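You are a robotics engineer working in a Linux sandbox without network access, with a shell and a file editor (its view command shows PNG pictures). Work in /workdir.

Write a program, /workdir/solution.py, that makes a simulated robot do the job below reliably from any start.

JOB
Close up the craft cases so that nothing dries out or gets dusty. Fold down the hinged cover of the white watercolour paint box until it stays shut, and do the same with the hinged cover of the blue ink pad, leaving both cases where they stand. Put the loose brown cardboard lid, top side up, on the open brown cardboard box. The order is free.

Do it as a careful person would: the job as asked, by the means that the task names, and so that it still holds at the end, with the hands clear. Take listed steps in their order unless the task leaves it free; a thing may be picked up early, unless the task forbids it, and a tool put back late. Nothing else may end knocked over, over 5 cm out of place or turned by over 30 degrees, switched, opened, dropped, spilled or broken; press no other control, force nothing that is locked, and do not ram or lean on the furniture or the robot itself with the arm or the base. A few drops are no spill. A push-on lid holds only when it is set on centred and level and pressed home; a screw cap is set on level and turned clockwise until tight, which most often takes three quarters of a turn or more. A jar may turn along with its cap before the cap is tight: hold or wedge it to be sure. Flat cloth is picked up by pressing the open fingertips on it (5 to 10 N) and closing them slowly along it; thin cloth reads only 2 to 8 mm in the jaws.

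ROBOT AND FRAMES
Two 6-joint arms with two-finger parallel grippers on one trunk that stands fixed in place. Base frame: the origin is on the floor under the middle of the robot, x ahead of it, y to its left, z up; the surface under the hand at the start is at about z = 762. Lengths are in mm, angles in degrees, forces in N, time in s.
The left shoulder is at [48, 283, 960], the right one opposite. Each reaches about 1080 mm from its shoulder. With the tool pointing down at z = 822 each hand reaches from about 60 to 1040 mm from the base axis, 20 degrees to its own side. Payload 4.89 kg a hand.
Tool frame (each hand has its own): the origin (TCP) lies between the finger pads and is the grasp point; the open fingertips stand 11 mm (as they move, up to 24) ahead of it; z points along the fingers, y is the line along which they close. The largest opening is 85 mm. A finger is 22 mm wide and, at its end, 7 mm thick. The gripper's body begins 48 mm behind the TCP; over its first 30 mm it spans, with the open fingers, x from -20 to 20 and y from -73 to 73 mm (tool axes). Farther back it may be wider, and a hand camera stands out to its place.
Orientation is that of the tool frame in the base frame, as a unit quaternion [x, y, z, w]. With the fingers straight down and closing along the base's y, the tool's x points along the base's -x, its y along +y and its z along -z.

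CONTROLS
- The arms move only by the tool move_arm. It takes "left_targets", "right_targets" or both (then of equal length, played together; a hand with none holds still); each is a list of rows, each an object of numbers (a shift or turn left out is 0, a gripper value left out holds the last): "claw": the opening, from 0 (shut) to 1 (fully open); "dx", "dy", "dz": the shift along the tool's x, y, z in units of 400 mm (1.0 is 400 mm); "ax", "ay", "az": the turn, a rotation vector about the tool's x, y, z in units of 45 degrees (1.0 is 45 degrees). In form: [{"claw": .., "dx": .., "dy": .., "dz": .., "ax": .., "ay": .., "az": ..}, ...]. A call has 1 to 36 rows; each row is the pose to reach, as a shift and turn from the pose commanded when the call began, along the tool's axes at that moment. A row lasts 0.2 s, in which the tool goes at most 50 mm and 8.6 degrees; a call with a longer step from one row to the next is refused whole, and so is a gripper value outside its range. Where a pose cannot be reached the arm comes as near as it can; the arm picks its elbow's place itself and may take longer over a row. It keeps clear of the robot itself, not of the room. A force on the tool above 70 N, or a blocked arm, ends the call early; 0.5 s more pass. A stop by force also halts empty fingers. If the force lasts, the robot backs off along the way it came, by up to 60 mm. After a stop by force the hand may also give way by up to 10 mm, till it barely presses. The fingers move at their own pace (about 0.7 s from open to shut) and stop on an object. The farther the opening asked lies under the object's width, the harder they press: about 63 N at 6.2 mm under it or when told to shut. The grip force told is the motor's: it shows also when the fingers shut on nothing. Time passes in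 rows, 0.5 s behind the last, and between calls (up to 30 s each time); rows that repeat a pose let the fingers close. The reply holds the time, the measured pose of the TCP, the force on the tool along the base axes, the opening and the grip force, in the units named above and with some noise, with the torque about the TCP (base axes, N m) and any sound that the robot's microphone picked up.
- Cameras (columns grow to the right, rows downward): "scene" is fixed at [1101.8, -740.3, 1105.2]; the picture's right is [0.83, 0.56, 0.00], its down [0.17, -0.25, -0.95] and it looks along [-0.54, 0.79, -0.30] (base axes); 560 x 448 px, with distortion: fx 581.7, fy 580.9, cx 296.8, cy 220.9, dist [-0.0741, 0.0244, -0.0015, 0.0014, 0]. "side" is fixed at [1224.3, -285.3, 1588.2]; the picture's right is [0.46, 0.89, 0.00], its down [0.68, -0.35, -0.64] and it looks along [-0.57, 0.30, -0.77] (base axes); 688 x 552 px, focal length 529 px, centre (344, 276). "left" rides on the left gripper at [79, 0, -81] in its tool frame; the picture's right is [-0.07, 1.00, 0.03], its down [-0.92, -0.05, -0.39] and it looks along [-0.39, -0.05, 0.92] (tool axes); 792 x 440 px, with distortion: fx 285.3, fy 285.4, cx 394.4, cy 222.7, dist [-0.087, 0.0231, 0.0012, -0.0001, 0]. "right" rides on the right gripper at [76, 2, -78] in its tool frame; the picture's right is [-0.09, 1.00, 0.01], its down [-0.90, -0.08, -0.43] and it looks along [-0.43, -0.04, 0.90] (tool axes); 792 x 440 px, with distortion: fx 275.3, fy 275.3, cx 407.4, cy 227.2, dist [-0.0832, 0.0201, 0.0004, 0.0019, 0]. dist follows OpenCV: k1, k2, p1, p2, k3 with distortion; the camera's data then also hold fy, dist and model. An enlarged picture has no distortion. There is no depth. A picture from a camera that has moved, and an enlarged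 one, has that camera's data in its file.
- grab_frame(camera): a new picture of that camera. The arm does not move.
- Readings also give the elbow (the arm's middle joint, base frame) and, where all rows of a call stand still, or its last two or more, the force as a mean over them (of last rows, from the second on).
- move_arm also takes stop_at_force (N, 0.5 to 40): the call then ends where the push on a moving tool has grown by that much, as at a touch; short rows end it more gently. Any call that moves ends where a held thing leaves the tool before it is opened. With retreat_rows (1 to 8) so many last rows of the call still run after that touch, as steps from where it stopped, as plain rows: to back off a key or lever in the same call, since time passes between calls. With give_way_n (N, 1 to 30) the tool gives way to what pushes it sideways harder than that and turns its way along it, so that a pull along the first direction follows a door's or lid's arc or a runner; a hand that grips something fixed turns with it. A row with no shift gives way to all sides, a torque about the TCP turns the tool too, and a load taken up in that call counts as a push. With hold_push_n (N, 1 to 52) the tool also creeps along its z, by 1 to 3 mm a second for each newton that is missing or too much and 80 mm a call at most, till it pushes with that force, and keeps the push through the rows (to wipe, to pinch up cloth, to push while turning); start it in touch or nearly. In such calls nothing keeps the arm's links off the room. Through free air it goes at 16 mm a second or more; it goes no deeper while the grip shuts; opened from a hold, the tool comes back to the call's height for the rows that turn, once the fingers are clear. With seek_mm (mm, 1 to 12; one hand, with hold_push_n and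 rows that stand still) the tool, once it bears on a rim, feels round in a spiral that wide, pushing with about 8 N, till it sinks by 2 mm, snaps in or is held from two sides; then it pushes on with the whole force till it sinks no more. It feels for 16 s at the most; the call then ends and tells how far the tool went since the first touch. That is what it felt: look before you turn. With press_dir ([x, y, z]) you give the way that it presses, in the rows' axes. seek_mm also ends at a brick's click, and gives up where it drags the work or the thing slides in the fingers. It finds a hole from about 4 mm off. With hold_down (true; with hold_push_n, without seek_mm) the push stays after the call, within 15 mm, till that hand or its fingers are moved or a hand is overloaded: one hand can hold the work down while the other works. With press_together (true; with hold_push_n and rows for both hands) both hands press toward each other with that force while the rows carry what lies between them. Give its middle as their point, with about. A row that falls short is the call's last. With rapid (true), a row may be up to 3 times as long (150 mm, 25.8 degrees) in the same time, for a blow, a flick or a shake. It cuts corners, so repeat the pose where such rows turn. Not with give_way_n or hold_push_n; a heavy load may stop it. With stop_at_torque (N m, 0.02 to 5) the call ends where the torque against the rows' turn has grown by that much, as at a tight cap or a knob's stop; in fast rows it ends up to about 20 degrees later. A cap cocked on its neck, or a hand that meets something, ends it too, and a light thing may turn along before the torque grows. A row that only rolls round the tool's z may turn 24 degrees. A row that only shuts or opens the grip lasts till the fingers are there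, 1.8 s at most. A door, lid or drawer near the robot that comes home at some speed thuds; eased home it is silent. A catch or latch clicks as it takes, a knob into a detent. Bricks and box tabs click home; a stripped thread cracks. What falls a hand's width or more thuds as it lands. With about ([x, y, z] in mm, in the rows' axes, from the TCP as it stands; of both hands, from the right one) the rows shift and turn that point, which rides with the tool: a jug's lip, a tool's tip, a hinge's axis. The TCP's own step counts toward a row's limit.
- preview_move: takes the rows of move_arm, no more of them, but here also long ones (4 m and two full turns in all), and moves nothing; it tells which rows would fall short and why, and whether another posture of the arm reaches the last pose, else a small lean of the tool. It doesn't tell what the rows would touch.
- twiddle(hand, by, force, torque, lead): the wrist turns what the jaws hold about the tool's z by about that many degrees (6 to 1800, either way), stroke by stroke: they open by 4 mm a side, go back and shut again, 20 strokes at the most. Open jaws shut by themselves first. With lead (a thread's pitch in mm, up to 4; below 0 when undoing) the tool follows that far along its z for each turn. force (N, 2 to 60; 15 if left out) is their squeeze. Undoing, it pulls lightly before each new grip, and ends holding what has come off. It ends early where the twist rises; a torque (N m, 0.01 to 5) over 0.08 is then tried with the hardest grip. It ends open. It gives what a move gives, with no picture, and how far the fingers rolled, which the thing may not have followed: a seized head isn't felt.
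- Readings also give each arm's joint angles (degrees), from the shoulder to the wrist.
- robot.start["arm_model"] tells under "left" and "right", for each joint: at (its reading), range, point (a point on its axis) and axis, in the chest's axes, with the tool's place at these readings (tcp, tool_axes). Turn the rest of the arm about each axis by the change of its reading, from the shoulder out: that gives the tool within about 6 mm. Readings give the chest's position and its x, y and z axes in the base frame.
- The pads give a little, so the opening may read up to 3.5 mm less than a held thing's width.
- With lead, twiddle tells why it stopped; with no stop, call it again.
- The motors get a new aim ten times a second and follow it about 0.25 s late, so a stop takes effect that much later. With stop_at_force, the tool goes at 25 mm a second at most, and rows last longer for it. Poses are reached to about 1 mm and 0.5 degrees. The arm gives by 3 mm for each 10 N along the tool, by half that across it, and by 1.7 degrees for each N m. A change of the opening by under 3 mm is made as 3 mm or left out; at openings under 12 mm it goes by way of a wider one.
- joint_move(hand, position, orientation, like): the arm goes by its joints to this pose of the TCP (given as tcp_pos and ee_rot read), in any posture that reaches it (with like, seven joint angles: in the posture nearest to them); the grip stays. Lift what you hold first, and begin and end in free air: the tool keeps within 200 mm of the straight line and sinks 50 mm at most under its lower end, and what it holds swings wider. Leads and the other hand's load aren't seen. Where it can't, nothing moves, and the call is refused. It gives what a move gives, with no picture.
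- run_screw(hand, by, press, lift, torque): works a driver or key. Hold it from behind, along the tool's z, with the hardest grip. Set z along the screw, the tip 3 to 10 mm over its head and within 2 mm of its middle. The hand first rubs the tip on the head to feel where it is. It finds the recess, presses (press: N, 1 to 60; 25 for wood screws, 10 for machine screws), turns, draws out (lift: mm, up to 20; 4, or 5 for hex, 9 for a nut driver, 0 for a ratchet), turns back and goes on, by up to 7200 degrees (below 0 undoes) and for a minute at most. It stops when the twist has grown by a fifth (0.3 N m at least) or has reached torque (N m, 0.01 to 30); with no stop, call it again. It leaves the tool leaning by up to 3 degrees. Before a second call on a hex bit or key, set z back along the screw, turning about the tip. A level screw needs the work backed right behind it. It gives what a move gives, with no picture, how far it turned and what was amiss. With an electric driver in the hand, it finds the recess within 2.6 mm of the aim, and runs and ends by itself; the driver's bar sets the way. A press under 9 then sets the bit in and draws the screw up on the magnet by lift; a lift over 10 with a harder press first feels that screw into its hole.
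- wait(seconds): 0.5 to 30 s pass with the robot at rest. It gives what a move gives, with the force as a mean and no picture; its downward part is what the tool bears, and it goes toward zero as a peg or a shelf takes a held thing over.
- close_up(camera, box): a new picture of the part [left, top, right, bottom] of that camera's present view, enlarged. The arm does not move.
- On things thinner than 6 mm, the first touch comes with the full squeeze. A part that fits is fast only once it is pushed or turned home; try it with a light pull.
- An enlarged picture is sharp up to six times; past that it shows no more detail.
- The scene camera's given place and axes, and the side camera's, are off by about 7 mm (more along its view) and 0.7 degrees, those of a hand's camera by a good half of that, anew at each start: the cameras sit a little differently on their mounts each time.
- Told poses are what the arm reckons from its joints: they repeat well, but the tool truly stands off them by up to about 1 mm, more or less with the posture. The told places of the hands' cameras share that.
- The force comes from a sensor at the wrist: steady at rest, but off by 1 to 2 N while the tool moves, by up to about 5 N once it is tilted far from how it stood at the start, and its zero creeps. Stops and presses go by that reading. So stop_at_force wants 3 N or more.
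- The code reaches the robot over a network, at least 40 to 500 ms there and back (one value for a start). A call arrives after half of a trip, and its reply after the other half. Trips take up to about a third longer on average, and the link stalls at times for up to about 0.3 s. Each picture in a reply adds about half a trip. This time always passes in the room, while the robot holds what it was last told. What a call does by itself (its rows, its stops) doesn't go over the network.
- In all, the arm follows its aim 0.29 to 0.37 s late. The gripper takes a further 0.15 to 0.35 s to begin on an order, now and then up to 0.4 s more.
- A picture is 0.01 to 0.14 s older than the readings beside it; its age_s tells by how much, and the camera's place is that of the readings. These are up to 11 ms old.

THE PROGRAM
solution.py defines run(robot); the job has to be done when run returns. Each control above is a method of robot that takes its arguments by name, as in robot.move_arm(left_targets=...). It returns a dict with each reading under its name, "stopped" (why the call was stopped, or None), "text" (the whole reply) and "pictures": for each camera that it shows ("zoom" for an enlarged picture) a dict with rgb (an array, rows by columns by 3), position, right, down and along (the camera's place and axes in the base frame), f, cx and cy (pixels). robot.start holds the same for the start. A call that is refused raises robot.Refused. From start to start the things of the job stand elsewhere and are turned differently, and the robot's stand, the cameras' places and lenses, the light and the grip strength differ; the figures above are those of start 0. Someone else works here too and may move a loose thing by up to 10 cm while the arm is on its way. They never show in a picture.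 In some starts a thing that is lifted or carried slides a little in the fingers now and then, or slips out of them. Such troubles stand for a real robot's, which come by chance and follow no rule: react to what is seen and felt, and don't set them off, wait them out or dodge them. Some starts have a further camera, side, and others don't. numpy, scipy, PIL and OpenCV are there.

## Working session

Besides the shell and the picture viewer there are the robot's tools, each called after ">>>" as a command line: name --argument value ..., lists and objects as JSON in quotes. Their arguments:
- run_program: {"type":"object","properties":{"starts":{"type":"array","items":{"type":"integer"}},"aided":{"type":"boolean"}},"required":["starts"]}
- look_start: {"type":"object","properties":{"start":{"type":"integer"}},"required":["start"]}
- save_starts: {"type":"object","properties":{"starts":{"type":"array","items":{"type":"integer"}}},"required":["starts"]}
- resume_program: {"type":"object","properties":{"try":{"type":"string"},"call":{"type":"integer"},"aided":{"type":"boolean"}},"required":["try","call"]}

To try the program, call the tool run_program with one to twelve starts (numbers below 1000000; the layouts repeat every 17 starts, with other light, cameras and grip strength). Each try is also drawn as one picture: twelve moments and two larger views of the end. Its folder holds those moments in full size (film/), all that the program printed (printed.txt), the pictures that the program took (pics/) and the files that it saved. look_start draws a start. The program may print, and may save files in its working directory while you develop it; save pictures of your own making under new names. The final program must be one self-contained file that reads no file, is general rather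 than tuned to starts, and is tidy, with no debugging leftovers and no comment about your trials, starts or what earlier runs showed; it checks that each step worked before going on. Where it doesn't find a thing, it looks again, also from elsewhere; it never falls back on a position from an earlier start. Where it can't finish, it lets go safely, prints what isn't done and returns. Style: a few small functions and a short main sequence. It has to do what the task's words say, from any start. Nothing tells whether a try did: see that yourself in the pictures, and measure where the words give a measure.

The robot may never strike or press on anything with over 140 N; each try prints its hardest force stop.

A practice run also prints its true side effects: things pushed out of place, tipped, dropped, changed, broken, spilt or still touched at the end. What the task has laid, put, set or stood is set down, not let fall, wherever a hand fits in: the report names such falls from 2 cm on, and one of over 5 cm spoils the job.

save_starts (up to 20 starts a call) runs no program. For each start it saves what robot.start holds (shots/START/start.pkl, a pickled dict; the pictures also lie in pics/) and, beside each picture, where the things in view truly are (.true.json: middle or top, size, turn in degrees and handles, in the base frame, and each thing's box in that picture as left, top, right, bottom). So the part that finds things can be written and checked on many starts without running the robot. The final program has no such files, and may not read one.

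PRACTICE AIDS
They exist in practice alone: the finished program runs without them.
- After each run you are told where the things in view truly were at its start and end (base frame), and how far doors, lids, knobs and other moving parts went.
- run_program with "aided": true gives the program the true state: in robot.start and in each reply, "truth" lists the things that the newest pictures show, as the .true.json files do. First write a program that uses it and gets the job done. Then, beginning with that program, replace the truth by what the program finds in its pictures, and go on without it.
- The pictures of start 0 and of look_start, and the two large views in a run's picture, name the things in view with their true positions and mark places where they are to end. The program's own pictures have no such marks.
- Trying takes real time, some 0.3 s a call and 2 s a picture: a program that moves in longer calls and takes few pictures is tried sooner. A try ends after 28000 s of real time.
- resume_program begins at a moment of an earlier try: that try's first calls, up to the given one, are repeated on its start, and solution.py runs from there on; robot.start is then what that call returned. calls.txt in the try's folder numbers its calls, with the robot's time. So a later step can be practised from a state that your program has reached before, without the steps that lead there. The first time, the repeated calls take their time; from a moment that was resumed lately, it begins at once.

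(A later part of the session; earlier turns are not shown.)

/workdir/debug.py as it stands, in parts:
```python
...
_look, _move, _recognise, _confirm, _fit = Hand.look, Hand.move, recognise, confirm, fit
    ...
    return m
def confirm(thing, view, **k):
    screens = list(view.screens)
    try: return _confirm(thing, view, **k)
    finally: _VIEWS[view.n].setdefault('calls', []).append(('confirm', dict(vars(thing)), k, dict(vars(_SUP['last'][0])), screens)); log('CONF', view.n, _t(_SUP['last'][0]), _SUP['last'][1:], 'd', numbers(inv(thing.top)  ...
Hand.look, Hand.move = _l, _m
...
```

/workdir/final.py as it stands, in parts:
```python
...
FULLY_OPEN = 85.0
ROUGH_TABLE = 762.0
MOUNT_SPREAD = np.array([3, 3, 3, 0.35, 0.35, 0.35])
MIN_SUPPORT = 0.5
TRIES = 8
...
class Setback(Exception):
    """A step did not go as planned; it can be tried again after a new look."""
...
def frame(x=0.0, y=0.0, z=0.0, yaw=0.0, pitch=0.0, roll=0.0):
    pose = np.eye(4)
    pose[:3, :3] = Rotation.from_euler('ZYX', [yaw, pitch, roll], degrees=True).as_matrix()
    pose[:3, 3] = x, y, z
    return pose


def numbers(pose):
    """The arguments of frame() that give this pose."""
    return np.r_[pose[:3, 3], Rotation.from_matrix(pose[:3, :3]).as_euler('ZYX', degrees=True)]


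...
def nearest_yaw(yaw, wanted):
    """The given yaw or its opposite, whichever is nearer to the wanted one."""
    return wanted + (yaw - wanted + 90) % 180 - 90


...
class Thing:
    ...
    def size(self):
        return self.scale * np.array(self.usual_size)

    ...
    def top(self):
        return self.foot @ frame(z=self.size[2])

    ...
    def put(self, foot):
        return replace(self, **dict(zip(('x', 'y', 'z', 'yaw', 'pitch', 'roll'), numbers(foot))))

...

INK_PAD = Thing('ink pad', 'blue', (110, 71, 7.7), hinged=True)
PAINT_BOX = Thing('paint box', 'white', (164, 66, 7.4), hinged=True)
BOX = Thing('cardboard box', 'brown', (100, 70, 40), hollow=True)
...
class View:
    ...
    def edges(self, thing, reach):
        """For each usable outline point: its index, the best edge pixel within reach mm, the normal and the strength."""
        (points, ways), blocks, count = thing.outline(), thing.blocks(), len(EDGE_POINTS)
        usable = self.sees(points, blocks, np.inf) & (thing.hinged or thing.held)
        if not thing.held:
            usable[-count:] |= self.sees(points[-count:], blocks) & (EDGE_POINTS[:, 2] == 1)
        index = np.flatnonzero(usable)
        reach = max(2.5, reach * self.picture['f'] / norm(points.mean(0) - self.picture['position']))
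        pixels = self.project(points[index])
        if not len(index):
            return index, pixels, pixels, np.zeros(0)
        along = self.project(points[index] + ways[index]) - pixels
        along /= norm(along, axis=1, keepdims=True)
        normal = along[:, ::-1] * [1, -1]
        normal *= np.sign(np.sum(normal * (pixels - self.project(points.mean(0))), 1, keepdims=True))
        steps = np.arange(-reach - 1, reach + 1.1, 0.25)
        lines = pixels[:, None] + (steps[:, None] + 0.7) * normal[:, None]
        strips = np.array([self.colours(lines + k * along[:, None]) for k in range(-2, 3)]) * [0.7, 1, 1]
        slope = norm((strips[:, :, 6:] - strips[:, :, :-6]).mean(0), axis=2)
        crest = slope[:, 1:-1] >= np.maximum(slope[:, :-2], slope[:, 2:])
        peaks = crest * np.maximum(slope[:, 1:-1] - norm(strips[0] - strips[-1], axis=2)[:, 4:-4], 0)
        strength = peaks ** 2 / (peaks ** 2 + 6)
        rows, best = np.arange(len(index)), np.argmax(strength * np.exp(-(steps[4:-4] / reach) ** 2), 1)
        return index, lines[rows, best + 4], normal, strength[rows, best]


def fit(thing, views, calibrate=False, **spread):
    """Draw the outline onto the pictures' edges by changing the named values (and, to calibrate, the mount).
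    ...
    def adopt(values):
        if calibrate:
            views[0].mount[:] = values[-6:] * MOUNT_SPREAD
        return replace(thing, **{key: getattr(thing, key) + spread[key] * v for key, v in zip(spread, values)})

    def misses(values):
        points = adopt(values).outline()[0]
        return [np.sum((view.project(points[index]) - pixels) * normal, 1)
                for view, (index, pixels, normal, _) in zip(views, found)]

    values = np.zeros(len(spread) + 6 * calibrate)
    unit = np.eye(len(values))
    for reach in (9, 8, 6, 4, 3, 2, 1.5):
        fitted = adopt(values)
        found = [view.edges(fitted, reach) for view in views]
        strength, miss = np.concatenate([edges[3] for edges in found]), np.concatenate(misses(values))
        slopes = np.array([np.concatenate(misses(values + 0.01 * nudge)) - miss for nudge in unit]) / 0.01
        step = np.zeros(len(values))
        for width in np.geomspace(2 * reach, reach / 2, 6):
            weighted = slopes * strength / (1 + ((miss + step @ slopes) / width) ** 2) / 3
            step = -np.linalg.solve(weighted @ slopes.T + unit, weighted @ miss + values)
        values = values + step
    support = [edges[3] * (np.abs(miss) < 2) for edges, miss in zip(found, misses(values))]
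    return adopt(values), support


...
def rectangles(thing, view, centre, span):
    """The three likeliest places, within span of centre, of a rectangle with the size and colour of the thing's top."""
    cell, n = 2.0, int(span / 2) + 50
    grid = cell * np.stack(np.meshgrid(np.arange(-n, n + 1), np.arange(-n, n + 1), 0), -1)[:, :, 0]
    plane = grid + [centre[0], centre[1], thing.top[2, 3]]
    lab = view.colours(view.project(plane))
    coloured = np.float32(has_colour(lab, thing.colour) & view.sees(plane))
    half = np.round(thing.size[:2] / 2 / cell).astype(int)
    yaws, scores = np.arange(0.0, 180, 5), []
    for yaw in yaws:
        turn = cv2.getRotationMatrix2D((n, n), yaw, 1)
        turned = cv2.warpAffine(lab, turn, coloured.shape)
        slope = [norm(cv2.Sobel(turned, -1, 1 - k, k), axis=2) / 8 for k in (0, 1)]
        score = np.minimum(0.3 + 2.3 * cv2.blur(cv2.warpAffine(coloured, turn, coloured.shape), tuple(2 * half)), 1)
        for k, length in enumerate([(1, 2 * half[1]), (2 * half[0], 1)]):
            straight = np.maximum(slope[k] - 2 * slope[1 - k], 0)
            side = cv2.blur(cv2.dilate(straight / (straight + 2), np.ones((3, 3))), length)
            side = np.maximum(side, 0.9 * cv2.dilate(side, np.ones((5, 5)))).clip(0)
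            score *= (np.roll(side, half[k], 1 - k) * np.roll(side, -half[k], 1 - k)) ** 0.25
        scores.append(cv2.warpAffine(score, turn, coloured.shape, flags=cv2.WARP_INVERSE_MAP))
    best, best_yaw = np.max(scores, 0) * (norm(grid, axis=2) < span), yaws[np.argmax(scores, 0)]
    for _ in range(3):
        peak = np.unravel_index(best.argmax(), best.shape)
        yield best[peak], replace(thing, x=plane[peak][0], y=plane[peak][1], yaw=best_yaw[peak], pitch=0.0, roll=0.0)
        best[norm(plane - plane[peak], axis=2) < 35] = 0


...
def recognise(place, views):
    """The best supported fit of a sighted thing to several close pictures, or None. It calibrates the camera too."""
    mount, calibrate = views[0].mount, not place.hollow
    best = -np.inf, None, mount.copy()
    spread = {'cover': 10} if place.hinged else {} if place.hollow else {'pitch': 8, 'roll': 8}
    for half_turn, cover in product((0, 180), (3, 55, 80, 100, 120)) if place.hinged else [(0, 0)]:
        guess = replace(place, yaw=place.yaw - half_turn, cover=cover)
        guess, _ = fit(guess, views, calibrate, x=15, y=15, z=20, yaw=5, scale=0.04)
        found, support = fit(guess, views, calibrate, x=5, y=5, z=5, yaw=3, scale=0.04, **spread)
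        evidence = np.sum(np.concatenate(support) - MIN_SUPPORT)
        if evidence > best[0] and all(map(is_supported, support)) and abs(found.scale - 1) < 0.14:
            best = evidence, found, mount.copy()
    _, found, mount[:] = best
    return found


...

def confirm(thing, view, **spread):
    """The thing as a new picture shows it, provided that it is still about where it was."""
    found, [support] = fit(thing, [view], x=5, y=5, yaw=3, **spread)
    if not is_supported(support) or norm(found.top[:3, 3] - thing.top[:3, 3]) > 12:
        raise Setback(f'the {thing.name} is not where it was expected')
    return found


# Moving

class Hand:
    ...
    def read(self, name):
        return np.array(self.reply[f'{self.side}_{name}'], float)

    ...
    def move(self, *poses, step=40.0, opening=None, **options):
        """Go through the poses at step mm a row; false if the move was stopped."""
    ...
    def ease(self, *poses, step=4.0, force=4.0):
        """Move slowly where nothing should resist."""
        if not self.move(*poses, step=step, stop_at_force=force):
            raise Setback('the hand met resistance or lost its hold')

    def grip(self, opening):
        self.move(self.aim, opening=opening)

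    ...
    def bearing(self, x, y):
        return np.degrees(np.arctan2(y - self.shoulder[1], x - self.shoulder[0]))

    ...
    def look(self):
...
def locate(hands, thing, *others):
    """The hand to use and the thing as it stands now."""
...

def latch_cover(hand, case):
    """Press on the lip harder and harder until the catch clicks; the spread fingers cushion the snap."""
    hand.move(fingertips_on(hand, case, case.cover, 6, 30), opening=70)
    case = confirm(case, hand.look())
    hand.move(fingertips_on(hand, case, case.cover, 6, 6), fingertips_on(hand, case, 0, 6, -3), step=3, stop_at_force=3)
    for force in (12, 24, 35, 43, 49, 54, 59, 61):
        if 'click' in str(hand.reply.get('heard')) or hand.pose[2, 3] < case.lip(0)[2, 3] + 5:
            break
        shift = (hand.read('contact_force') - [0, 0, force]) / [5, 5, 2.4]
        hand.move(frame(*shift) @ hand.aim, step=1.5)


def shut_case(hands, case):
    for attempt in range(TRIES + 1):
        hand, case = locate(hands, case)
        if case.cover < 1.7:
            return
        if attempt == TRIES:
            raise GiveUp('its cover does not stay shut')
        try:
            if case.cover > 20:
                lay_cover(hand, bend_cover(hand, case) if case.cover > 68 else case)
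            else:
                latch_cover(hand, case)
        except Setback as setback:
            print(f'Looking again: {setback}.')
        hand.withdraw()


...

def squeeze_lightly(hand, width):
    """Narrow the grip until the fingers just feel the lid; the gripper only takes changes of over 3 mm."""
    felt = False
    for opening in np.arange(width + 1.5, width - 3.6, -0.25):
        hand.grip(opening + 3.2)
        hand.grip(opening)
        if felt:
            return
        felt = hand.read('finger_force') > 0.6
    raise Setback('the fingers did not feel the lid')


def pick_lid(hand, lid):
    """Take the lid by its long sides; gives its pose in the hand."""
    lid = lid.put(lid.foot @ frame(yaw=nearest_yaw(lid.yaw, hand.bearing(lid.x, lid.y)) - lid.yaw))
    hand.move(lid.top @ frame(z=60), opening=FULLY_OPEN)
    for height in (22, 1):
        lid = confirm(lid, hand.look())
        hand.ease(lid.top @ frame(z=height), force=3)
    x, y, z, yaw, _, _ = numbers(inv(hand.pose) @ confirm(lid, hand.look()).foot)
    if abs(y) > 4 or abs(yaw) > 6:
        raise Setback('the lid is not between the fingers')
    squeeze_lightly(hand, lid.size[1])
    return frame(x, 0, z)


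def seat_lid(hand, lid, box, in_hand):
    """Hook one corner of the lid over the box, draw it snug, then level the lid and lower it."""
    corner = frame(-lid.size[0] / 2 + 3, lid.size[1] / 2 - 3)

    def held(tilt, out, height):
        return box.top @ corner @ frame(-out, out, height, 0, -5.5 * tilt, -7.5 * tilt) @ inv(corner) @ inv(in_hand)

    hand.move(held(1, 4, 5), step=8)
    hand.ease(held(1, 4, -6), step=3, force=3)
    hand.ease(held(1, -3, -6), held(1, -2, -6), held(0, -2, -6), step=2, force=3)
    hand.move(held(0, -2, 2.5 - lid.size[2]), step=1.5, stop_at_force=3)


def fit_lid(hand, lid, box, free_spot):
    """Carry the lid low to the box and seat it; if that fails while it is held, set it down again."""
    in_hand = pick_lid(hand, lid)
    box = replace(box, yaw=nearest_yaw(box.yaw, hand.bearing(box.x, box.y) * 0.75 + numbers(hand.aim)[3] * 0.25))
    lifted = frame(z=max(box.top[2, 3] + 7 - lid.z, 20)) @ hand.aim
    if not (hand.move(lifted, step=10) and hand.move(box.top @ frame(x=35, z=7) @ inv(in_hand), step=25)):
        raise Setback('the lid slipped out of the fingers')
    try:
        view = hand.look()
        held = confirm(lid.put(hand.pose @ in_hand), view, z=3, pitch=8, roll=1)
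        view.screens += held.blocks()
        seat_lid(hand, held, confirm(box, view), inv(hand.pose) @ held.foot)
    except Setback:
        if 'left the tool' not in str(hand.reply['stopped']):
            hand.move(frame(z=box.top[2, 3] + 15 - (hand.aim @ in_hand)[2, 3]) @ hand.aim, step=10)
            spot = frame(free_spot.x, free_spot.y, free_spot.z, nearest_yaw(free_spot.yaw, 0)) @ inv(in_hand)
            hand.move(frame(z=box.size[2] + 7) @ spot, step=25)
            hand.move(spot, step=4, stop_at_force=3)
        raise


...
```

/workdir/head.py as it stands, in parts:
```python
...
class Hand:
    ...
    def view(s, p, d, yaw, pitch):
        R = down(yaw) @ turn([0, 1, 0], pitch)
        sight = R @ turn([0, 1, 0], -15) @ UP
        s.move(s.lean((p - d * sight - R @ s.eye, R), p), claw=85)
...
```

```bash
cd /workdir && head -120 runs/020_start0/log.txt | cut -c1-190
```

```text
   mv l 2.1 [ 449.3  420.6 1020.     0.    -0.3   -0.1] err [-0.7  0.6  0. ] F [0.5 0.  0.1] o 85.0 85.2 0.0   
   mv r 3.8 [ 450.4 -419.8 1019.7   -0.2   -0.2    0.2] err [ 0.4  0.2 -0.3] F [-0.1 -0.5  0.3] o 85.0 85.2 0.0   
   mv r 5.8 [ 680.5 -399.5 1069.5    0.1   10.1   -0.3] err [ 0.6  0.5 -0.4] F [ 0.5 -0.5  0.2] o None 85.2 0.0   
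   mv r 8.1 [ 680.4 -129.1 1070.1    0.1   10.    -0.5] err [0.4 0.9 0.2] F [ 0.3 -0.9  0.2] o None 85.2 0.1   
   mv l 10.8 [ 659.7  159.9 1069.2    0.    10.1    0.2] err [-0.2 -0.1 -0.8] F [ 0.5  0.4 -0.3] o None 85.2 0.0   
   mv l 13.2 [ 660.8  460.4 1069.7    0.    10.     0. ] err [ 0.8  0.4 -0.2] F [ 0.3 -0.6 -0.5] o None 85.2 0.1   
SIGHT ink pad [0, 1, 2, 3] ink pad (788.9,-369.4,762.0) yaw 85.0 pr 0.0,0.0 sc 1.000 cov 0.0 2.0
   mv l 17.0 [ 449.5  420.3 1019.8   -0.    -0.2    0.1] err [-0.5  0.3 -0.2] F [ 0.6  0.  -0.1] o 85.0 85.2 0.1   
   mv r 20.3 [ 760.8 -424.9 1010.2  -83.7   15.1    8.3] err [ 0.3 -0.2 -1.5] F [ 0.1 -0.1  0. ] o 85.0 85.2 0.1   
SIGHT ink pad [4] ink pad (784.9,-369.4,762.0) yaw 85.0 pr 0.0,0.0 sc 1.000 cov 0.0 0.2
   mv r 24.7 [ 772.9 -371.8  915.5    4.2  -18.     0. ] err [-0.4  0.5 -0.8] F [-0.6  0.1 -0.3] o 85.0 85.2 0.1   
   mv r 28.9 [ 769.4 -316.9  893.4   92.    14.9   -8.3] err [-0.   0.7  0. ] F [-0.6  0.3  0. ] o 85.0 85.2 0.1   
REC ink pad [4, 5, 6] ('ink pad (784.2,-364.8,764.1) yaw -95.3 pr 0.0,0.0 sc 0.991 cov 101.2', [0.87, 0.89, 0.88]) [-0.5  3.   2.4 -0.1 -0.1 -0.2] 1.8
   mv r 32.5 [ 833.3 -369.7  877.6   84.7    0.1   -4.9] err [-0.3  0.3 -0.2] F [0.2 0.4 0.3] o 45.0 45.2 0.2   
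CONF 7 ink pad (785.8,-365.1,764.1) yaw -95.2 pr 0.0,0.0 sc 0.991 cov 99.9 ([0.95], [153]) d [0.1 1.7 0.  0.1 0.  0. ]
   mv r 35.1 [ 837.  -369.8  833.2   84.7   -0.2   -5.8] err [-0.1  0.7 -0.1] F [-0.5  0.2  0.1] o None 45.2 0.2   
   mv r 36.6 [ 837.  -369.8  833.5   84.7   -0.2   -5.8] err [-0.1  0.5  0.2] F [-0.2 -0.1  0.7] o 12.5 12.4 0.5   
   mv r 40.6 [ 794.2 -365.7  829.5   84.7   -0.1  -46. ] err [ 0.1  0.4 -0.1] F [-0.9  1.6 -1. ] o None 12.4 0.0   
   mv r 41.9 [ 794.1 -365.9  829.5   84.7   -0.1  -46. ] err [-0.1  0.4 -0. ] F [-1.1  1.4 -1.2] o 25.0 25.2 0.0   
   mv r 43.8 [ 758.6 -362.4  863.5   84.7   -0.1  -46. ] err [ 0.2  0.8 -0.7] F [-0.8  1.1 -1.3] o None 25.2 0.2   
   mv r 47.9 [ 832.9 -368.5  889.2   -5.3   -0.    -0.2] err [-0.1  0.8  0.3] F [0.4 0.2 0.5] o 70.0 70.8 0.0   
   mv r 53.9 [ 776.4 -364.3  810.2   -5.2   -0.    -0.2] err [ 0.4 -0.1  0.4] F [ 0.2 -0.1  0.3] o None 70.8 0.1   
   mv r 55.6 [ 776.  -364.4  860.1   -5.2   -0.    -0.2] err [-0.1 -0.2  0.2] F [ 0.4 -0.2  0.4] o None 70.8 0.1   
   mv r 56.9 [ 775.9 -364.1  951.6   -5.2   -0.    -0.2] err [-0.2  0.1 -0.4] F [-0.4  0.1 -0.4] o None 70.8 0.3   
   mv r 60.1 [ 756.8 -420.7 1013.6  -83.5   15.1    8.5] err [ 0.2  0.3 -0.1] F [-0.3  0.   0. ] o 85.0 85.2 0.0   
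SIGHT ink pad [8] ink pad (788.2,-362.8,764.1) yaw 85.0 pr 0.0,0.0 sc 0.991 cov 101.2 0.2
   mv r 64.7 [ 776.4 -365.8  918.6    4.6  -18.1   -0. ] err [0.1 0.  0.2] F [-0.1  0.2 -0.4] o 85.0 85.2 0.1   
   mv r 68.9 [ 772.5 -310.5  896.    92.3   14.7   -8.2] err [-0.2  0.4  0.5] F [-0.3  0.6 -0.3] o 85.0 85.2 0.1   
REC ink pad [8, 9, 10] ('ink pad (788.2,-364.0,761.0) yaw 84.3 pr 0.0,0.0 sc 1.011 cov -1.0', [0.92, 0.9, 0.98]) [-0.5  2.4  1.1  0.  -0.1 -0.3] 1.8
SIGHT paint box [0, 1, 2, 3] int box (804.7,-114.6,762.0) yaw 85.0 pr 0.0,0.0 sc 1.000 cov 0.0 2.1
   mv r 74.8 [ 758.5  -75.6 1011.3  110.2   15.    -8.1] err [ 0.3  0.2 -0.6] F [-0.6  0.9 -0.6] o 85.0 85.2 0.0   
SIGHT paint box [11] int box (802.7,-114.6,762.0) yaw 85.0 pr 0.0,0.0 sc 1.000 cov 0.0 0.3
   mv r 79.3 [ 792.6 -120.9  916.1   22.2  -18.2    0.2] err [ 0.3  0.1 -0.1] F [-0.3  0.4 -0.6] o 85.0 85.2 0.1   
   mv r 83.5 [ 808.7 -169.8  892.   -65.7   14.8    8.1] err [ 0.  -0.4 -0.6] F [ 0.8 -0.5  0.2] o 85.0 85.2 0.1   
REC paint box [11, 12, 13] ('int box (805.1,-115.2,763.8) yaw -95.3 pr 0.0,0.0 sc 1.006 cov 101.5', [0.81, 0.85, 0.85]) [-1.2  2.9  2.1  0.  -0.  -0.2] 1.8
   mv r 90.9 [ 851.7 -118.9  874.4   84.7    0.    -4.6] err [0.6 0.4 1. ] F [-0.1  0.2  0.5] o 45.0 45.2 0.1   
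CONF 14 int box (805.6,-116.0,763.8) yaw -95.1 pr 0.0,0.0 sc 1.006 cov 100.4 ([0.83], [149]) d [0.7 0.6 0.  0.2 0.  0. ]
   mv r 93.7 [ 855.  -120.9  828.8   85.1   -0.2   -5.6] err [-0.5  0.1 -0.1] F [ 0.1 -0.2 -0.2] o None 45.2 0.1   
   mv r 95.2 [ 855.  -120.8  829.2   85.1   -0.2   -5.6] err [-0.3  0.1  0.3] F [0.3 0.  1. ] o 12.5 12.4 0.3   
   mv r 99.3 [ 813.9 -116.6  826.7   85.    -0.1  -45.9] err [ 0.1 -0.5  0.6] F [-1.   1.6 -1.3] o None 12.4 0.1   
   mv r 100.7 [ 813.8 -116.7  826.6   85.    -0.1  -45.9] err [-0.  -0.2  0.5] F [-0.9  1.3 -1.3] o 25.0 25.2 0.0   
   mv r 102.4 [ 778.  -113.4  859.6   85.    -0.1  -45.9] err [ 0.1  0.9 -0.6] F [-1.3  1.6 -1.8] o None 25.2 0.0   
   mv r 106.7 [ 851.9 -119.6  884.9   -4.9    0.1   -0. ] err [0.3 0.5 0.3] F [-0.1  0.3  0. ] o 70.0 70.4 0.1   
   mv r 112.7 [ 798.5 -115.4  808.2   -5.4    0.1   -0. ] err [ 0.9 -0.  -0.2] F [ 0.5 -0.2  0.1] o None 70.4 0.1   
   mv r 114.4 [ 798.2 -115.4  858.7   -5.4    0.1   -0. ] err [ 0.4 -0.1  0.4] F [ 0.4 -0.1  0. ] o None 70.4 0.1   
   mv r 115.7 [ 797.4 -115.5  951.7   -5.4    0.1   -0. ] err [-0.4 -0.2 -0.3] F [ 0.6  0.2 -0.2] o None 70.4 0.1   
   mv r 118.5 [ 795.7 -176.9 1013.   -65.5   14.7    8.5] err [ 0.1 -0.2 -0.3] F [ 0.4 -0.3  0.2] o 85.0 85.2 0.0   
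SIGHT paint box [15] int box (807.1,-111.2,763.8) yaw 85.0 pr 0.0,0.0 sc 1.006 cov 101.5 0.3
   mv r 123.0 [ 796.7 -117.3  917.7   22.7  -18.1   -0.1] err [ 0.   0.4 -0.3] F [ 0.1 -0.1 -0.2] o 85.0 85.2 0.1   
   mv r 127.2 [776.2 -66.4 894.7 110.6  14.9  -8.3] err [-0.2  0.3 -0.4] F [-0.1  0.4 -0.2] o 85.0 85.2 0.2   
REC paint box [15, 16, 17] ('int box (808.2,-114.1,765.4) yaw 85.0 pr 0.0,0.0 sc 1.018 cov -3.9', [0.95, 0.97, 0.97]) [-0.1  2.1  2.   0.1 -0.2 -0.3] 1.9
SIGHT cardboard lid [0, 1, 2, 3] ard lid (813.9,427.9,762.0) yaw 95.0 pr 0.0,0.0 sc 1.000 cov 0.0 2.1
SIGHT cardboard box [0, 1, 2, 3] ard box (821.1,53.0,762.0) yaw 170.0 pr 0.0,0.0 sc 1.000 cov 0.0 2.0
   mv r 134.4 [764.6 -56.3 943.1 110.5  14.9  -8.3] err [0.5 0.3 0.5] F [-0.2  0.5 -0.1] o None 85.2 0.0   
   mv r 135.7 [765.6 -56.9 951.9 110.2  -0.1  -0.1] err [-0.3 -0.4 -0.1] F [ 0.  -0.3  0.1] o None 85.2 0.1   
   mv r 139.3 [ 449.  -419.6 1020.3   -0.1    0.     0.1] err [-1.   0.4  0.3] F [0.5 0.4 0.3] o 85.0 85.2 0.1   
   mv l 142.8 [784.4 373.6 984.7 -87.4  14.9   7.9] err [ 0.1  0.4 -0.8] F [-0.2  0.8 -0.1] o 85.0 85.2 0.0   
SIGHT cardboard lid [18] ard lid (811.9,427.9,762.0) yaw 95.0 pr 0.0,0.0 sc 1.000 cov 0.0 0.3
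   mv l 147.2 [803.1 426.5 890.9   0.6 -17.9   0.1] err [ 0.   0.1 -0.1] F [-1.1  0.1  0.3] o 85.0 85.2 0.0   
   mv l 151.4 [800.3 482.  865.9  88.9  15.1  -8. ] err [ 0.4  0.1 -1. ] F [-0.6 -0.8  0.2] o 85.0 85.2 0.1   
REC cardboard lid [18, 19, 20] ('ard lid (809.2,427.1,764.0) yaw 97.4 pr -0.1,0.1 sc 1.013 cov 0.0', [0.93, 0.91, 0.95]) [ 1.6 -0.3 -3.5  0.  -0.  -0.2] 0.1
   mv l 155.2 [ 819.4  114.6 1009.5   62.1   15.    -8.5] err [ 0.7  0.5 -0. ] F [-0.7 -0.9 -0.4] o 85.0 85.2 0.0   
SIGHT cardboard box [21] ard box (817.1,55.0,762.0) yaw 170.0 pr 0.0,0.0 sc 1.000 cov 0.0 0.2
   mv l 160.5 [807.8  56.9 915.1 -25.7 -18.1  -0. ] err [-0.3 -0.9  0.2] F [-0.5 -0.1  0.2] o 85.0 85.2 0.0   
   mv l 164.7 [ 780.3   12.4  890.3 -113.5   14.9    8.4] err [ 0.3 -0.8 -0.1] F [-0.2  1.   0. ] o 85.0 85.2 0.1   
REC cardboard box [21, 22, 23] ('ard box (818.0,56.4,763.6) yaw 171.7 pr 0.0,0.0 sc 1.004 cov 0.0', [0.96, 0.95, 0.97]) [ 1.6 -0.3 -3.5  0.  -0.  -0.2] 0.1
   mv l 167.8 [809.3 426.7 839.9 -82.6   0.2   0. ] err [ 0.3 -0.  -0.3] F [ 0.  -0.6  0.5] o 85.0 85.2 0.0   
CONF 24 ard lid (810.4,426.3,764.0) yaw -82.7 pr 0.1,-0.1 sc 1.013 cov 0.0 ([0.9], [80]) d [ 0.9  1.2  0.  -0.1  0.   0. ]
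   mv l 170.6 [810.8 426.2 802.3 -82.6   0.1  -0.1] err [0.1 0.3 0.1] F [0.  0.2 0.2] o None 85.2 0.1   
CONF 25 ard lid (810.7,426.1,764.0) yaw -82.7 pr 0.1,-0.1 sc 1.013 cov 0.0 ([0.87], [80]) d [ 0.2  0.2  0.  -0.   0.   0. ]
   mv l 172.6 [810.9 426.1 780.9 -82.6   0.1  -0.1] err [ 0.   0.2 -0.3] F [0.1 0.2 0.5] o None 85.2 0.1   
CONF 26 ard lid (811.5,425.9,764.0) yaw -82.7 pr 0.1,-0.1 sc 1.013 cov 0.0 ([0.35], [80]) d [ 0.3  0.7  0.  -0.1  0.   0. ]
   mv l 173.7 [811.  426.1 781.1 -82.6   0.2   0. ] err [ 0.   0.2 -0.1] F [0.2 0.1 0.7] o 85.0 85.2 0.0   
   mv l 175.3 [811.  426.2 831.8 -82.6   0.2   0. ] err [-0.2  0.1  0.7] F [ 0.4  0.4 -0.4] o None 85.2 0.1   
   mv l 176.8 [811.1 425.7 951.9 -82.6   0.2   0. ] err [ 0.3  0.2 -0.1] F [-0.1 -0.2 -0.7] o None 85.2 0.1   
   mv l 178.3 [ 781.2  371.6 1001.9  -87.5   15.     8.3] err [ 0.2  0.3 -0.3] F [ 0.4  1.1 -0.7] o 85.0 85.2 0.1   
SIGHT cardboard lid [27] ard lid (806.9,428.1,778.6) yaw 100.0 pr 0.0,0.0 sc 1.013 cov 0.0 0.3
   mv l 182.7 [798.2 426.  908.3   0.8 -17.8  -0.3] err [ 0.3 -0.6  0.4] F [-0.8 -0.2  0.2] o 85.0 85.2 0.0   
   mv l 186.9 [795.  482.2 883.8  88.4  14.8  -8.1] err [0.1 0.2 0.1] F [-0.6 -0.6  0. ] o 85.0 85.2 0.1   
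REC cardboard lid [27, 28, 29] ('ard lid (809.6,427.0,763.4) yaw 97.4 pr -0.0,0.0 sc 1.018 cov 0.0', [0.92, 0.91, 0.95]) [ 1.5 -0.5 -3.   0.  -0.  -0.2] 0.1
   mv l 189.8 [ 815.8  117.1 1011.8   62.2   15.    -8.1] err [-0.4  0.4  0.2] F [-0.1 -0.8  0.2] o 85.0 85.2 0.0   
SIGHT cardboard box [30] ard box (818.0,56.4,763.6) yaw 170.0 pr 0.0,0.0 sc 1.004 cov 0.0 0.3
   mv l 194.3 [809.6  58.9 917.  -25.9 -18.2   0.2] err [0.3 0.  0.1] F [-0.8 -0.1  0.5] o 85.0 85.2 0.0   
   mv l 198.5 [ 782.5   13.7  892.8 -113.3   14.7    8.5] err [-0.4  0.4  0.3] F [-0.2  0.7 -0.1] o 85.0 85.2 0.1   
REC cardboard box [30, 31, 32] ('ard box (818.5,56.2,762.4) yaw 171.8 pr 0.0,0.0 sc 1.011 cov 0.0', [0.95, 0.96, 0.97]) [ 1.5 -0.5 -3.   0.  -0.  -0.2] 0.1
   mv l 201.6 [809.9 426.8 839.6 -82.8  -0.2  -0.2] err [ 0.2  0.3 -0.1] F [0.1 0.  0.1] o 85.0 85.2 0.0   
CONF 33 ard lid (811.0,426.1,763.4) yaw -82.6 pr 0.0,-0.0 sc 1.018 cov 0.0 ([0.92], [80]) d [ 1.1  1.3  0.  -0.   0.   0. ]
   mv l 204.4 [811.  426.2 801.4 -82.8   0.1  -0.2] err [-0.1  0.  -0.3] F [0.2 0.1 0.4] o None 85.2 0.1   
CONF 34 ard lid (811.4,425.5,763.4) yaw -82.7 pr 0.0,-0.0 sc 1.018 cov 0.0 ([0.45], [80]) d [ 0.7  0.3  0.  -0.   0.   0. ]
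   mv l 205.5 [810.9 426.2 801.6 -82.8   0.1  -0.1] err [-0.1 -0.1  0. ] F [0.3 0.  0.6] o 85.0 85.2 0.1   
   mv l 207.2 [810.8 426.3 851.5 -82.8   0.1  -0.1] err [-0.2 -0.2 -0.1] F [ 0.2  0.2 -0.8] o None 85.2 0.0   
   mv l 208.4 [810.3 426.2 951.5 -82.8   0.1  -0.1] err [-0.2 -0.7 -0.5] F [ 0.1  0.3 -0.4] o None 85.2 0.0   
   mv l 210.0 [ 781.1  371.2 1001.8  -87.1   15.     8.4] err [0.4 0.3 0.9] F [ 0.   0.8 -0.3] o 85.0 85.2 0.0   
SIGHT cardboard lid [35] ard lid (809.0,426.2,777.4) yaw 95.0 pr 0.0,0.0 sc 1.018 cov 0.0 0.3
   mv l 214.5 [800.8 424.7 906.5   0.6 -17.9   0. ] err [ 0.6 -0.  -0.4] F [-0.5 -0.1  0.4] o 85.0 85.2 0.1   
   mv l 218.7 [797.4 480.3 882.5  88.5  14.9  -8.2] err [ 0.1  0.1 -0.1] F [-0.5 -0.6  0. ] o 85.0 85.2 0.1   
REC cardboard lid [35, 36, 37] ('ard lid (809.8,427.0,762.9) yaw 97.4 pr 0.0,-0.1 sc 1.019 cov 0.0', [0.93, 0.91, 0.95]) [ 1.6 -0.3 -3.1  0.  -0.  -0.2] 0.1
   mv l 221.8 [ 816.6  116.2 1011.1   62.5   14.8   -8.4] err [-0.9 -0.2  0.3] F [-0.3 -0.3  0.1] o 85.0 85.2 0.0   
SIGHT cardboard box [38] ard box (818.5,56.2,762.4) yaw 170.0 pr 0.0,0.0 sc 1.011 cov 0.0 0.3
   mv l 226.3 [809.8  58.9 916.  -25.9 -18.    0.2] err [-0.1  0.1  0.2] F [-0.7 -0.1  0.3] o 85.0 85.2 0.0   
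   mv l 230.5 [ 782.4   13.8  891.6 -113.5   14.7    8.1] err [-0.3 -0.3  0.2] F [-0.4  1.1  0. ] o 85.0 85.2 0.0   
REC cardboard box [38, 39, 40] ('ard box (818.2,56.2,762.9) yaw 171.8 pr 0.0,0.0 sc 1.008 cov 0.0', [0.96, 0.95, 0.97]) [ 1.6 -0.3 -3.1  0.  -0.  -0.2] 0.1
   mv l 233.8 [810.  427.7 839.  -82.6  -0.3   0.1] err [-0.6  0.4 -0.2] F [ 0.3  0.4 -0.3] o 85.0 85.2 0.1   
CONF 41 ard lid (810.6,425.7,762.9) yaw -82.7 pr -0.0,0.1 sc 1.019 cov 0.0 ([0.92], [80]) d [ 1.4  0.7 -0.  -0.  -0.  -0. ]
   mv l 236.6 [811.4 425.5 800.8 -82.7  -0.2   0.1] err [ 0.3  0.8 -0.4] F [ 0.3 -0.1  0.2] o None 85.2 0.2   
CONF 42 ard lid (811.2,425.5,762.9) yaw -82.7 pr -0.0,0.1 sc 1.019 cov 0.0 ([0.48], [80]) d [ 0.2  0.5 -0.  -0.1 -0.  -0. ]
   mv l 237.6 [811.5 425.6 800.9 -82.7  -0.2   0.2] err [ 0.2  0.7 -0.2] F [0.1 0.  0.4] o 85.0 85.2 0.2   
   mv l 239.3 [811.  425.8 851.  -82.7  -0.2   0.2] err [-0.1  0.1 -0. ] F [ 0.   0.1 -0.8] o None 85.2 0.1   
   mv l 240.6 [810.8 425.4 951.8 -82.7   0.2   0. ] err [ 0.3 -0.1 -0.2] F [ 0.3 -0.1 -0.6] o None 85.2 0.0   
   mv l 242.2 [ 780.8  370.6 1002.1  -87.6   15.1    8.4] err [ 0.4 -0.3  0.7] F [ 0.4  1.1 -0.7] o 85.0 85.2 0.0   
SIGHT cardboard lid [43] ard lid (807.4,425.5,777.9) yaw 100.0 pr 0.0,0.0 sc 1.019 cov 0.0 0.3
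   mv l 246.7 [798.9 424.1 907.7   0.2 -17.9  -0. ] err [0.5 0.1 0.4] F [-0.7  0.   0.4] o 85.0 85.2 0.0   
   mv l 250.9 [796.2 479.7 883.5  88.5  15.   -8.1] err [ 0.1 -0.4  0.4] F [-0.5 -0.9  0.3] o 85.0 85.2 0.0   
REC cardboard lid [43, 44, 45] ('ard lid (809.6,427.0,762.6) yaw 97.4 pr -0.1,0.1 sc 1.018 cov 0.0', [0.93, 0.91, 0.95]) [ 1.5 -0.3 -3.5  0.  -0.  -0.2] 0.1
   mv l 254.6 [ 816.9  118.2 1010.3   62.6   14.7   -8. ] err [ 1.4  0.3 -0.3] F [-0.1 -0.6  0. ] o 85.0 85.2 0.0   
SIGHT cardboard box [46] ard box (818.2,56.2,762.9) yaw 170.0 pr 0.0,0.0 sc 1.008 cov 0.0 0.2
   mv l 259.9 [809.6  58.6 915.7 -25.7 -17.9  -0. ] err [-0.1 -0.1 -0.5] F [-0.6 -0.1  0.1] o 85.0 85.2 0.1   
   mv l 264.2 [ 782.3   13.2  891.6 -113.7   15.1    8.4] err [ 0.2  0.1 -0.1] F [ 0.   1.  -0.1] o 85.0 85.2 0.0   
REC cardboard box [46, 47, 48] ('ard box (818.1,56.3,763.4) yaw 171.8 pr 0.0,0.0 sc 1.004 cov 0.0', [0.95, 0.95, 0.97]) [ 1.5 -0.3 -3.5  0.  -0.  -0.2] 0.1
   mv l 268.1 [810.2 425.4 838.6 -82.5  -0.1  -0.1] err [ 1.6  0.2 -0.3] F [ 0.1 -0.2 -0.1] o 85.0 85.2 0.1   
```

```bash
cd /workdir && cat > ed.py <<'EOF'
class Ed:
    def __init__(s,p='final.py'): s.p=p; s.s=open(p).read()
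    def r(s,a,b):
        assert s.s.count(a)==1,(s.s.count(a),a)
        s.s=s.s.replace(a,b)
    def between(s,a,b,new):
        i=s.s.index(a); j=s.s.index(b,i+1) if b else len(s.s)
        s.s=s.s[:i]+new+s.s[j:]
    def save(s):
        open(s.p,'w').write(s.s)
        open('solution.py','w').write(open('final.py').read()+open('debug.py').read())
EOF
python - <<'EOF'
from ed import Ed
e=Ed()
e.r("[3, 3, 3, 0.35","[3, 3, 6, 0.35")
e.r("""        strength = peaks ** 2 / (peaks ** 2 + 6)
        rows, best = np.arange(len(index)), np.argmax(strength * np.exp(-(steps[4:-4] / reach) ** 2), 1)
        return index, lines[rows, best + 4], normal, strength[rows, best]
""","""        strength = peaks ** 2 / (peaks ** 2 + 6) * np.exp(-(steps[4:-4] / reach) ** 2)
        return index, lines[np.arange(len(index)), strength.argmax(1) + 4], normal, strength.max(1)
""")
e.r("""    support = [edges[3] * (np.abs(miss) < 2) for edges, miss in zip(found, misses(values))]
    return adopt(values), support
""","""    fitted = adopt(values)
    return fitted, [view.edges(fitted, 1.5)[3] for view in views]
""")
e.r("yaw=best_yaw[peak], pitch","yaw=nearest_yaw(best_yaw[peak], thing.yaw), pitch")
e.r("(110, 71, 7.7), hinged=True)","(110, 71, 7.7), hinged=True, yaw=-90)")
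e.r("(164, 66, 7.4), hinged=True)","(164, 66, 7.4), hinged=True, yaw=-90)")
e.r("product((0, 180), (3, 55, 80, 100, 120)) if","[(0, 2), *product((0, 180), (30, 55, 80, 100, 120))] if")
e.between("def confirm(","# Moving",'''def confirm(thing, *views, **spread):
    """The thing as new pictures show it, provided that it is still about where it was."""
    found, support = fit(thing, views, x=5, y=5, yaw=3, **spread)
    if not all(map(is_supported, support)) or norm(found.top[:3, 3] - thing.top[:3, 3]) > 12:
        raise Setback(f'the {thing.name} is not where it was expected')
    return found


''')
e.between("def squeeze_lightly(","def seat_lid(",'''def squeeze_lightly(hand, width):
    """Narrow the grip until the fingers just hold the lid, and tell its width. The gripper only takes steps of over 3 mm."""
    felt = False
    for opening in np.arange(width + 0.75, width - 3.6, -0.25):
        hand.grip(opening + 3.2)
        hand.grip(opening)
        if felt:
            return opening + 0.9
        felt = hand.read('finger_force') > 0.6
    raise Setback('the fingers did not feel the lid')


def pick_lid(hand, lid):
    """Take the lid by its long sides; gives the lid as it is then held."""
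    lid = lid.put(lid.foot @ frame(yaw=nearest_yaw(lid.yaw, hand.bearing(lid.x, lid.y)) - lid.yaw))
    hand.move(lid.top @ frame(z=70), opening=FULLY_OPEN)
    views = [hand.look()]
    for height in (22, 2):
        lid = confirm(lid, *views, z=3, scale=0.02)
        hand.ease(lid.top @ frame(z=height), force=3)
        views.append(hand.look())
    lid = confirm(lid, *views, z=3, scale=0.02)
    x, y, z, yaw, _, _ = numbers(inv(hand.pose) @ lid.foot)
    if abs(y) > 4 or abs(yaw) > 6:
        raise Setback('the lid is not between the fingers')
    scale = squeeze_lightly(hand, lid.size[1]) / lid.usual_size[1]
    return replace(lid, held=True, scale=scale).put(hand.pose @ frame(x, 0, z))


''')
e.r("""    in_hand = pick_lid(hand, lid)
    box = replace(box, yaw=""","""    lid = pick_lid(hand, lid)
    in_hand = inv(hand.pose) @ lid.foot
    box = replace(box, scale=lid.scale, yaw=""")
e.r("confirm(box, view), inv","confirm(box, view, z=3), inv")
e.r("""    for attempt in range(TRIES + 1):
        hand, case = locate(hands, case)
        if case.cover < 1.7:
""","""    pressed = False
    for attempt in range(TRIES + 1):
        hand, case = locate(hands, case)
        if case.cover < 1.7 and pressed:
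""")
e.r("""                latch_cover(hand, case)
""","""                latch_cover(hand, case)
                pressed = True
""")
e.save()
e=Ed('debug.py')
e.r("def confirm(thing, view, **k):\n","def confirm(thing, *views, **k):\n    view = views[-1]\n")
e.r("_confirm(thing, view, **k)","_confirm(thing, *views, **k)")
e.r("('confirm', dict(vars(thing)), k,","('confirm', dict(vars(thing)), [v.n for v in views], k,")
e.save()
EOF
```

```text
(no output)
```

>>> run_program --starts '[0]'

```text
start 0: the program ran to its end; ended at 336 s after 165 calls; force stops 0; side effects: none; picture: runs/021_start0/film.png
truly, at the start (base frame, mm): gift box lid middle [810.0, 427.0, 770.0], turned -83.0 degrees; gift box middle [818.0, 57.0, 782.0], turned -8.0 degrees; ink pad lid middle [832.0, -368.0, 805.0], turned to 100.2 degrees (shut 0.0, open 180.0); paint box lid middle [850.0, -119.0, 803.0], turned to 100.5 degrees (shut 0.0, open 180.0); ink pad middle [786.0, -364.0, 769.0], turned -95.0 degrees; pen cap middle [959.0, 229.0, 768.0], turned -176.0 degrees; felt pen middle [955.0, 283.0, 769.0], turned -176.0 degrees; paint box middle [806.0, -115.0, 768.0], turned -95.0 degrees
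truly, at the end (base frame, mm): gift box lid middle [820.0, 53.0, 798.0], turned -8.0 degrees; gift box middle [819.0, 52.0, 782.0], turned -8.0 degrees; ink pad lid middle [788.0, -365.0, 776.0], turned to -0.0 degrees (shut 0.0, open 180.0); paint box lid middle [809.0, -115.0, 776.0], turned to -0.0 degrees (shut 0.0, open 180.0); ink pad middle [790.0, -365.0, 769.0], turned -95.0 degrees
truly, parts that move: ink pad lid turns from 0 (shut) to 180 (open) degrees: 100.2 at the start, -0 to 100.5 on the way, -0 at the end; paint box lid turns from 0 (shut) to 180 (open) degrees: 100.5 at the start, -0 to 100.5 on the way, -0 at the end; glue stick knob turns from 0 (shut) to 360 (open) degrees: -0 at the start, -0 to -0 on the way, -0 at the end; peg's sprung half turns from 0 (shut) to 14 (open) degrees: -0 at the start, -0 to -0 on the way, -0 at the end; lamp switch turns from -12 (shut) to 12 (open) degrees: 12 at the start, 12 to 12 on the way, 12 at the end; peg's sprung half turns from 0 (shut) to 14 (open) degrees: -0 at the start, -0 to -0 on the way, -0 at the end; peg's sprung half turns from 0 (shut) to 14 (open) degrees: -0 at the start, -0 to -0 on the way, -0 at the end
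```

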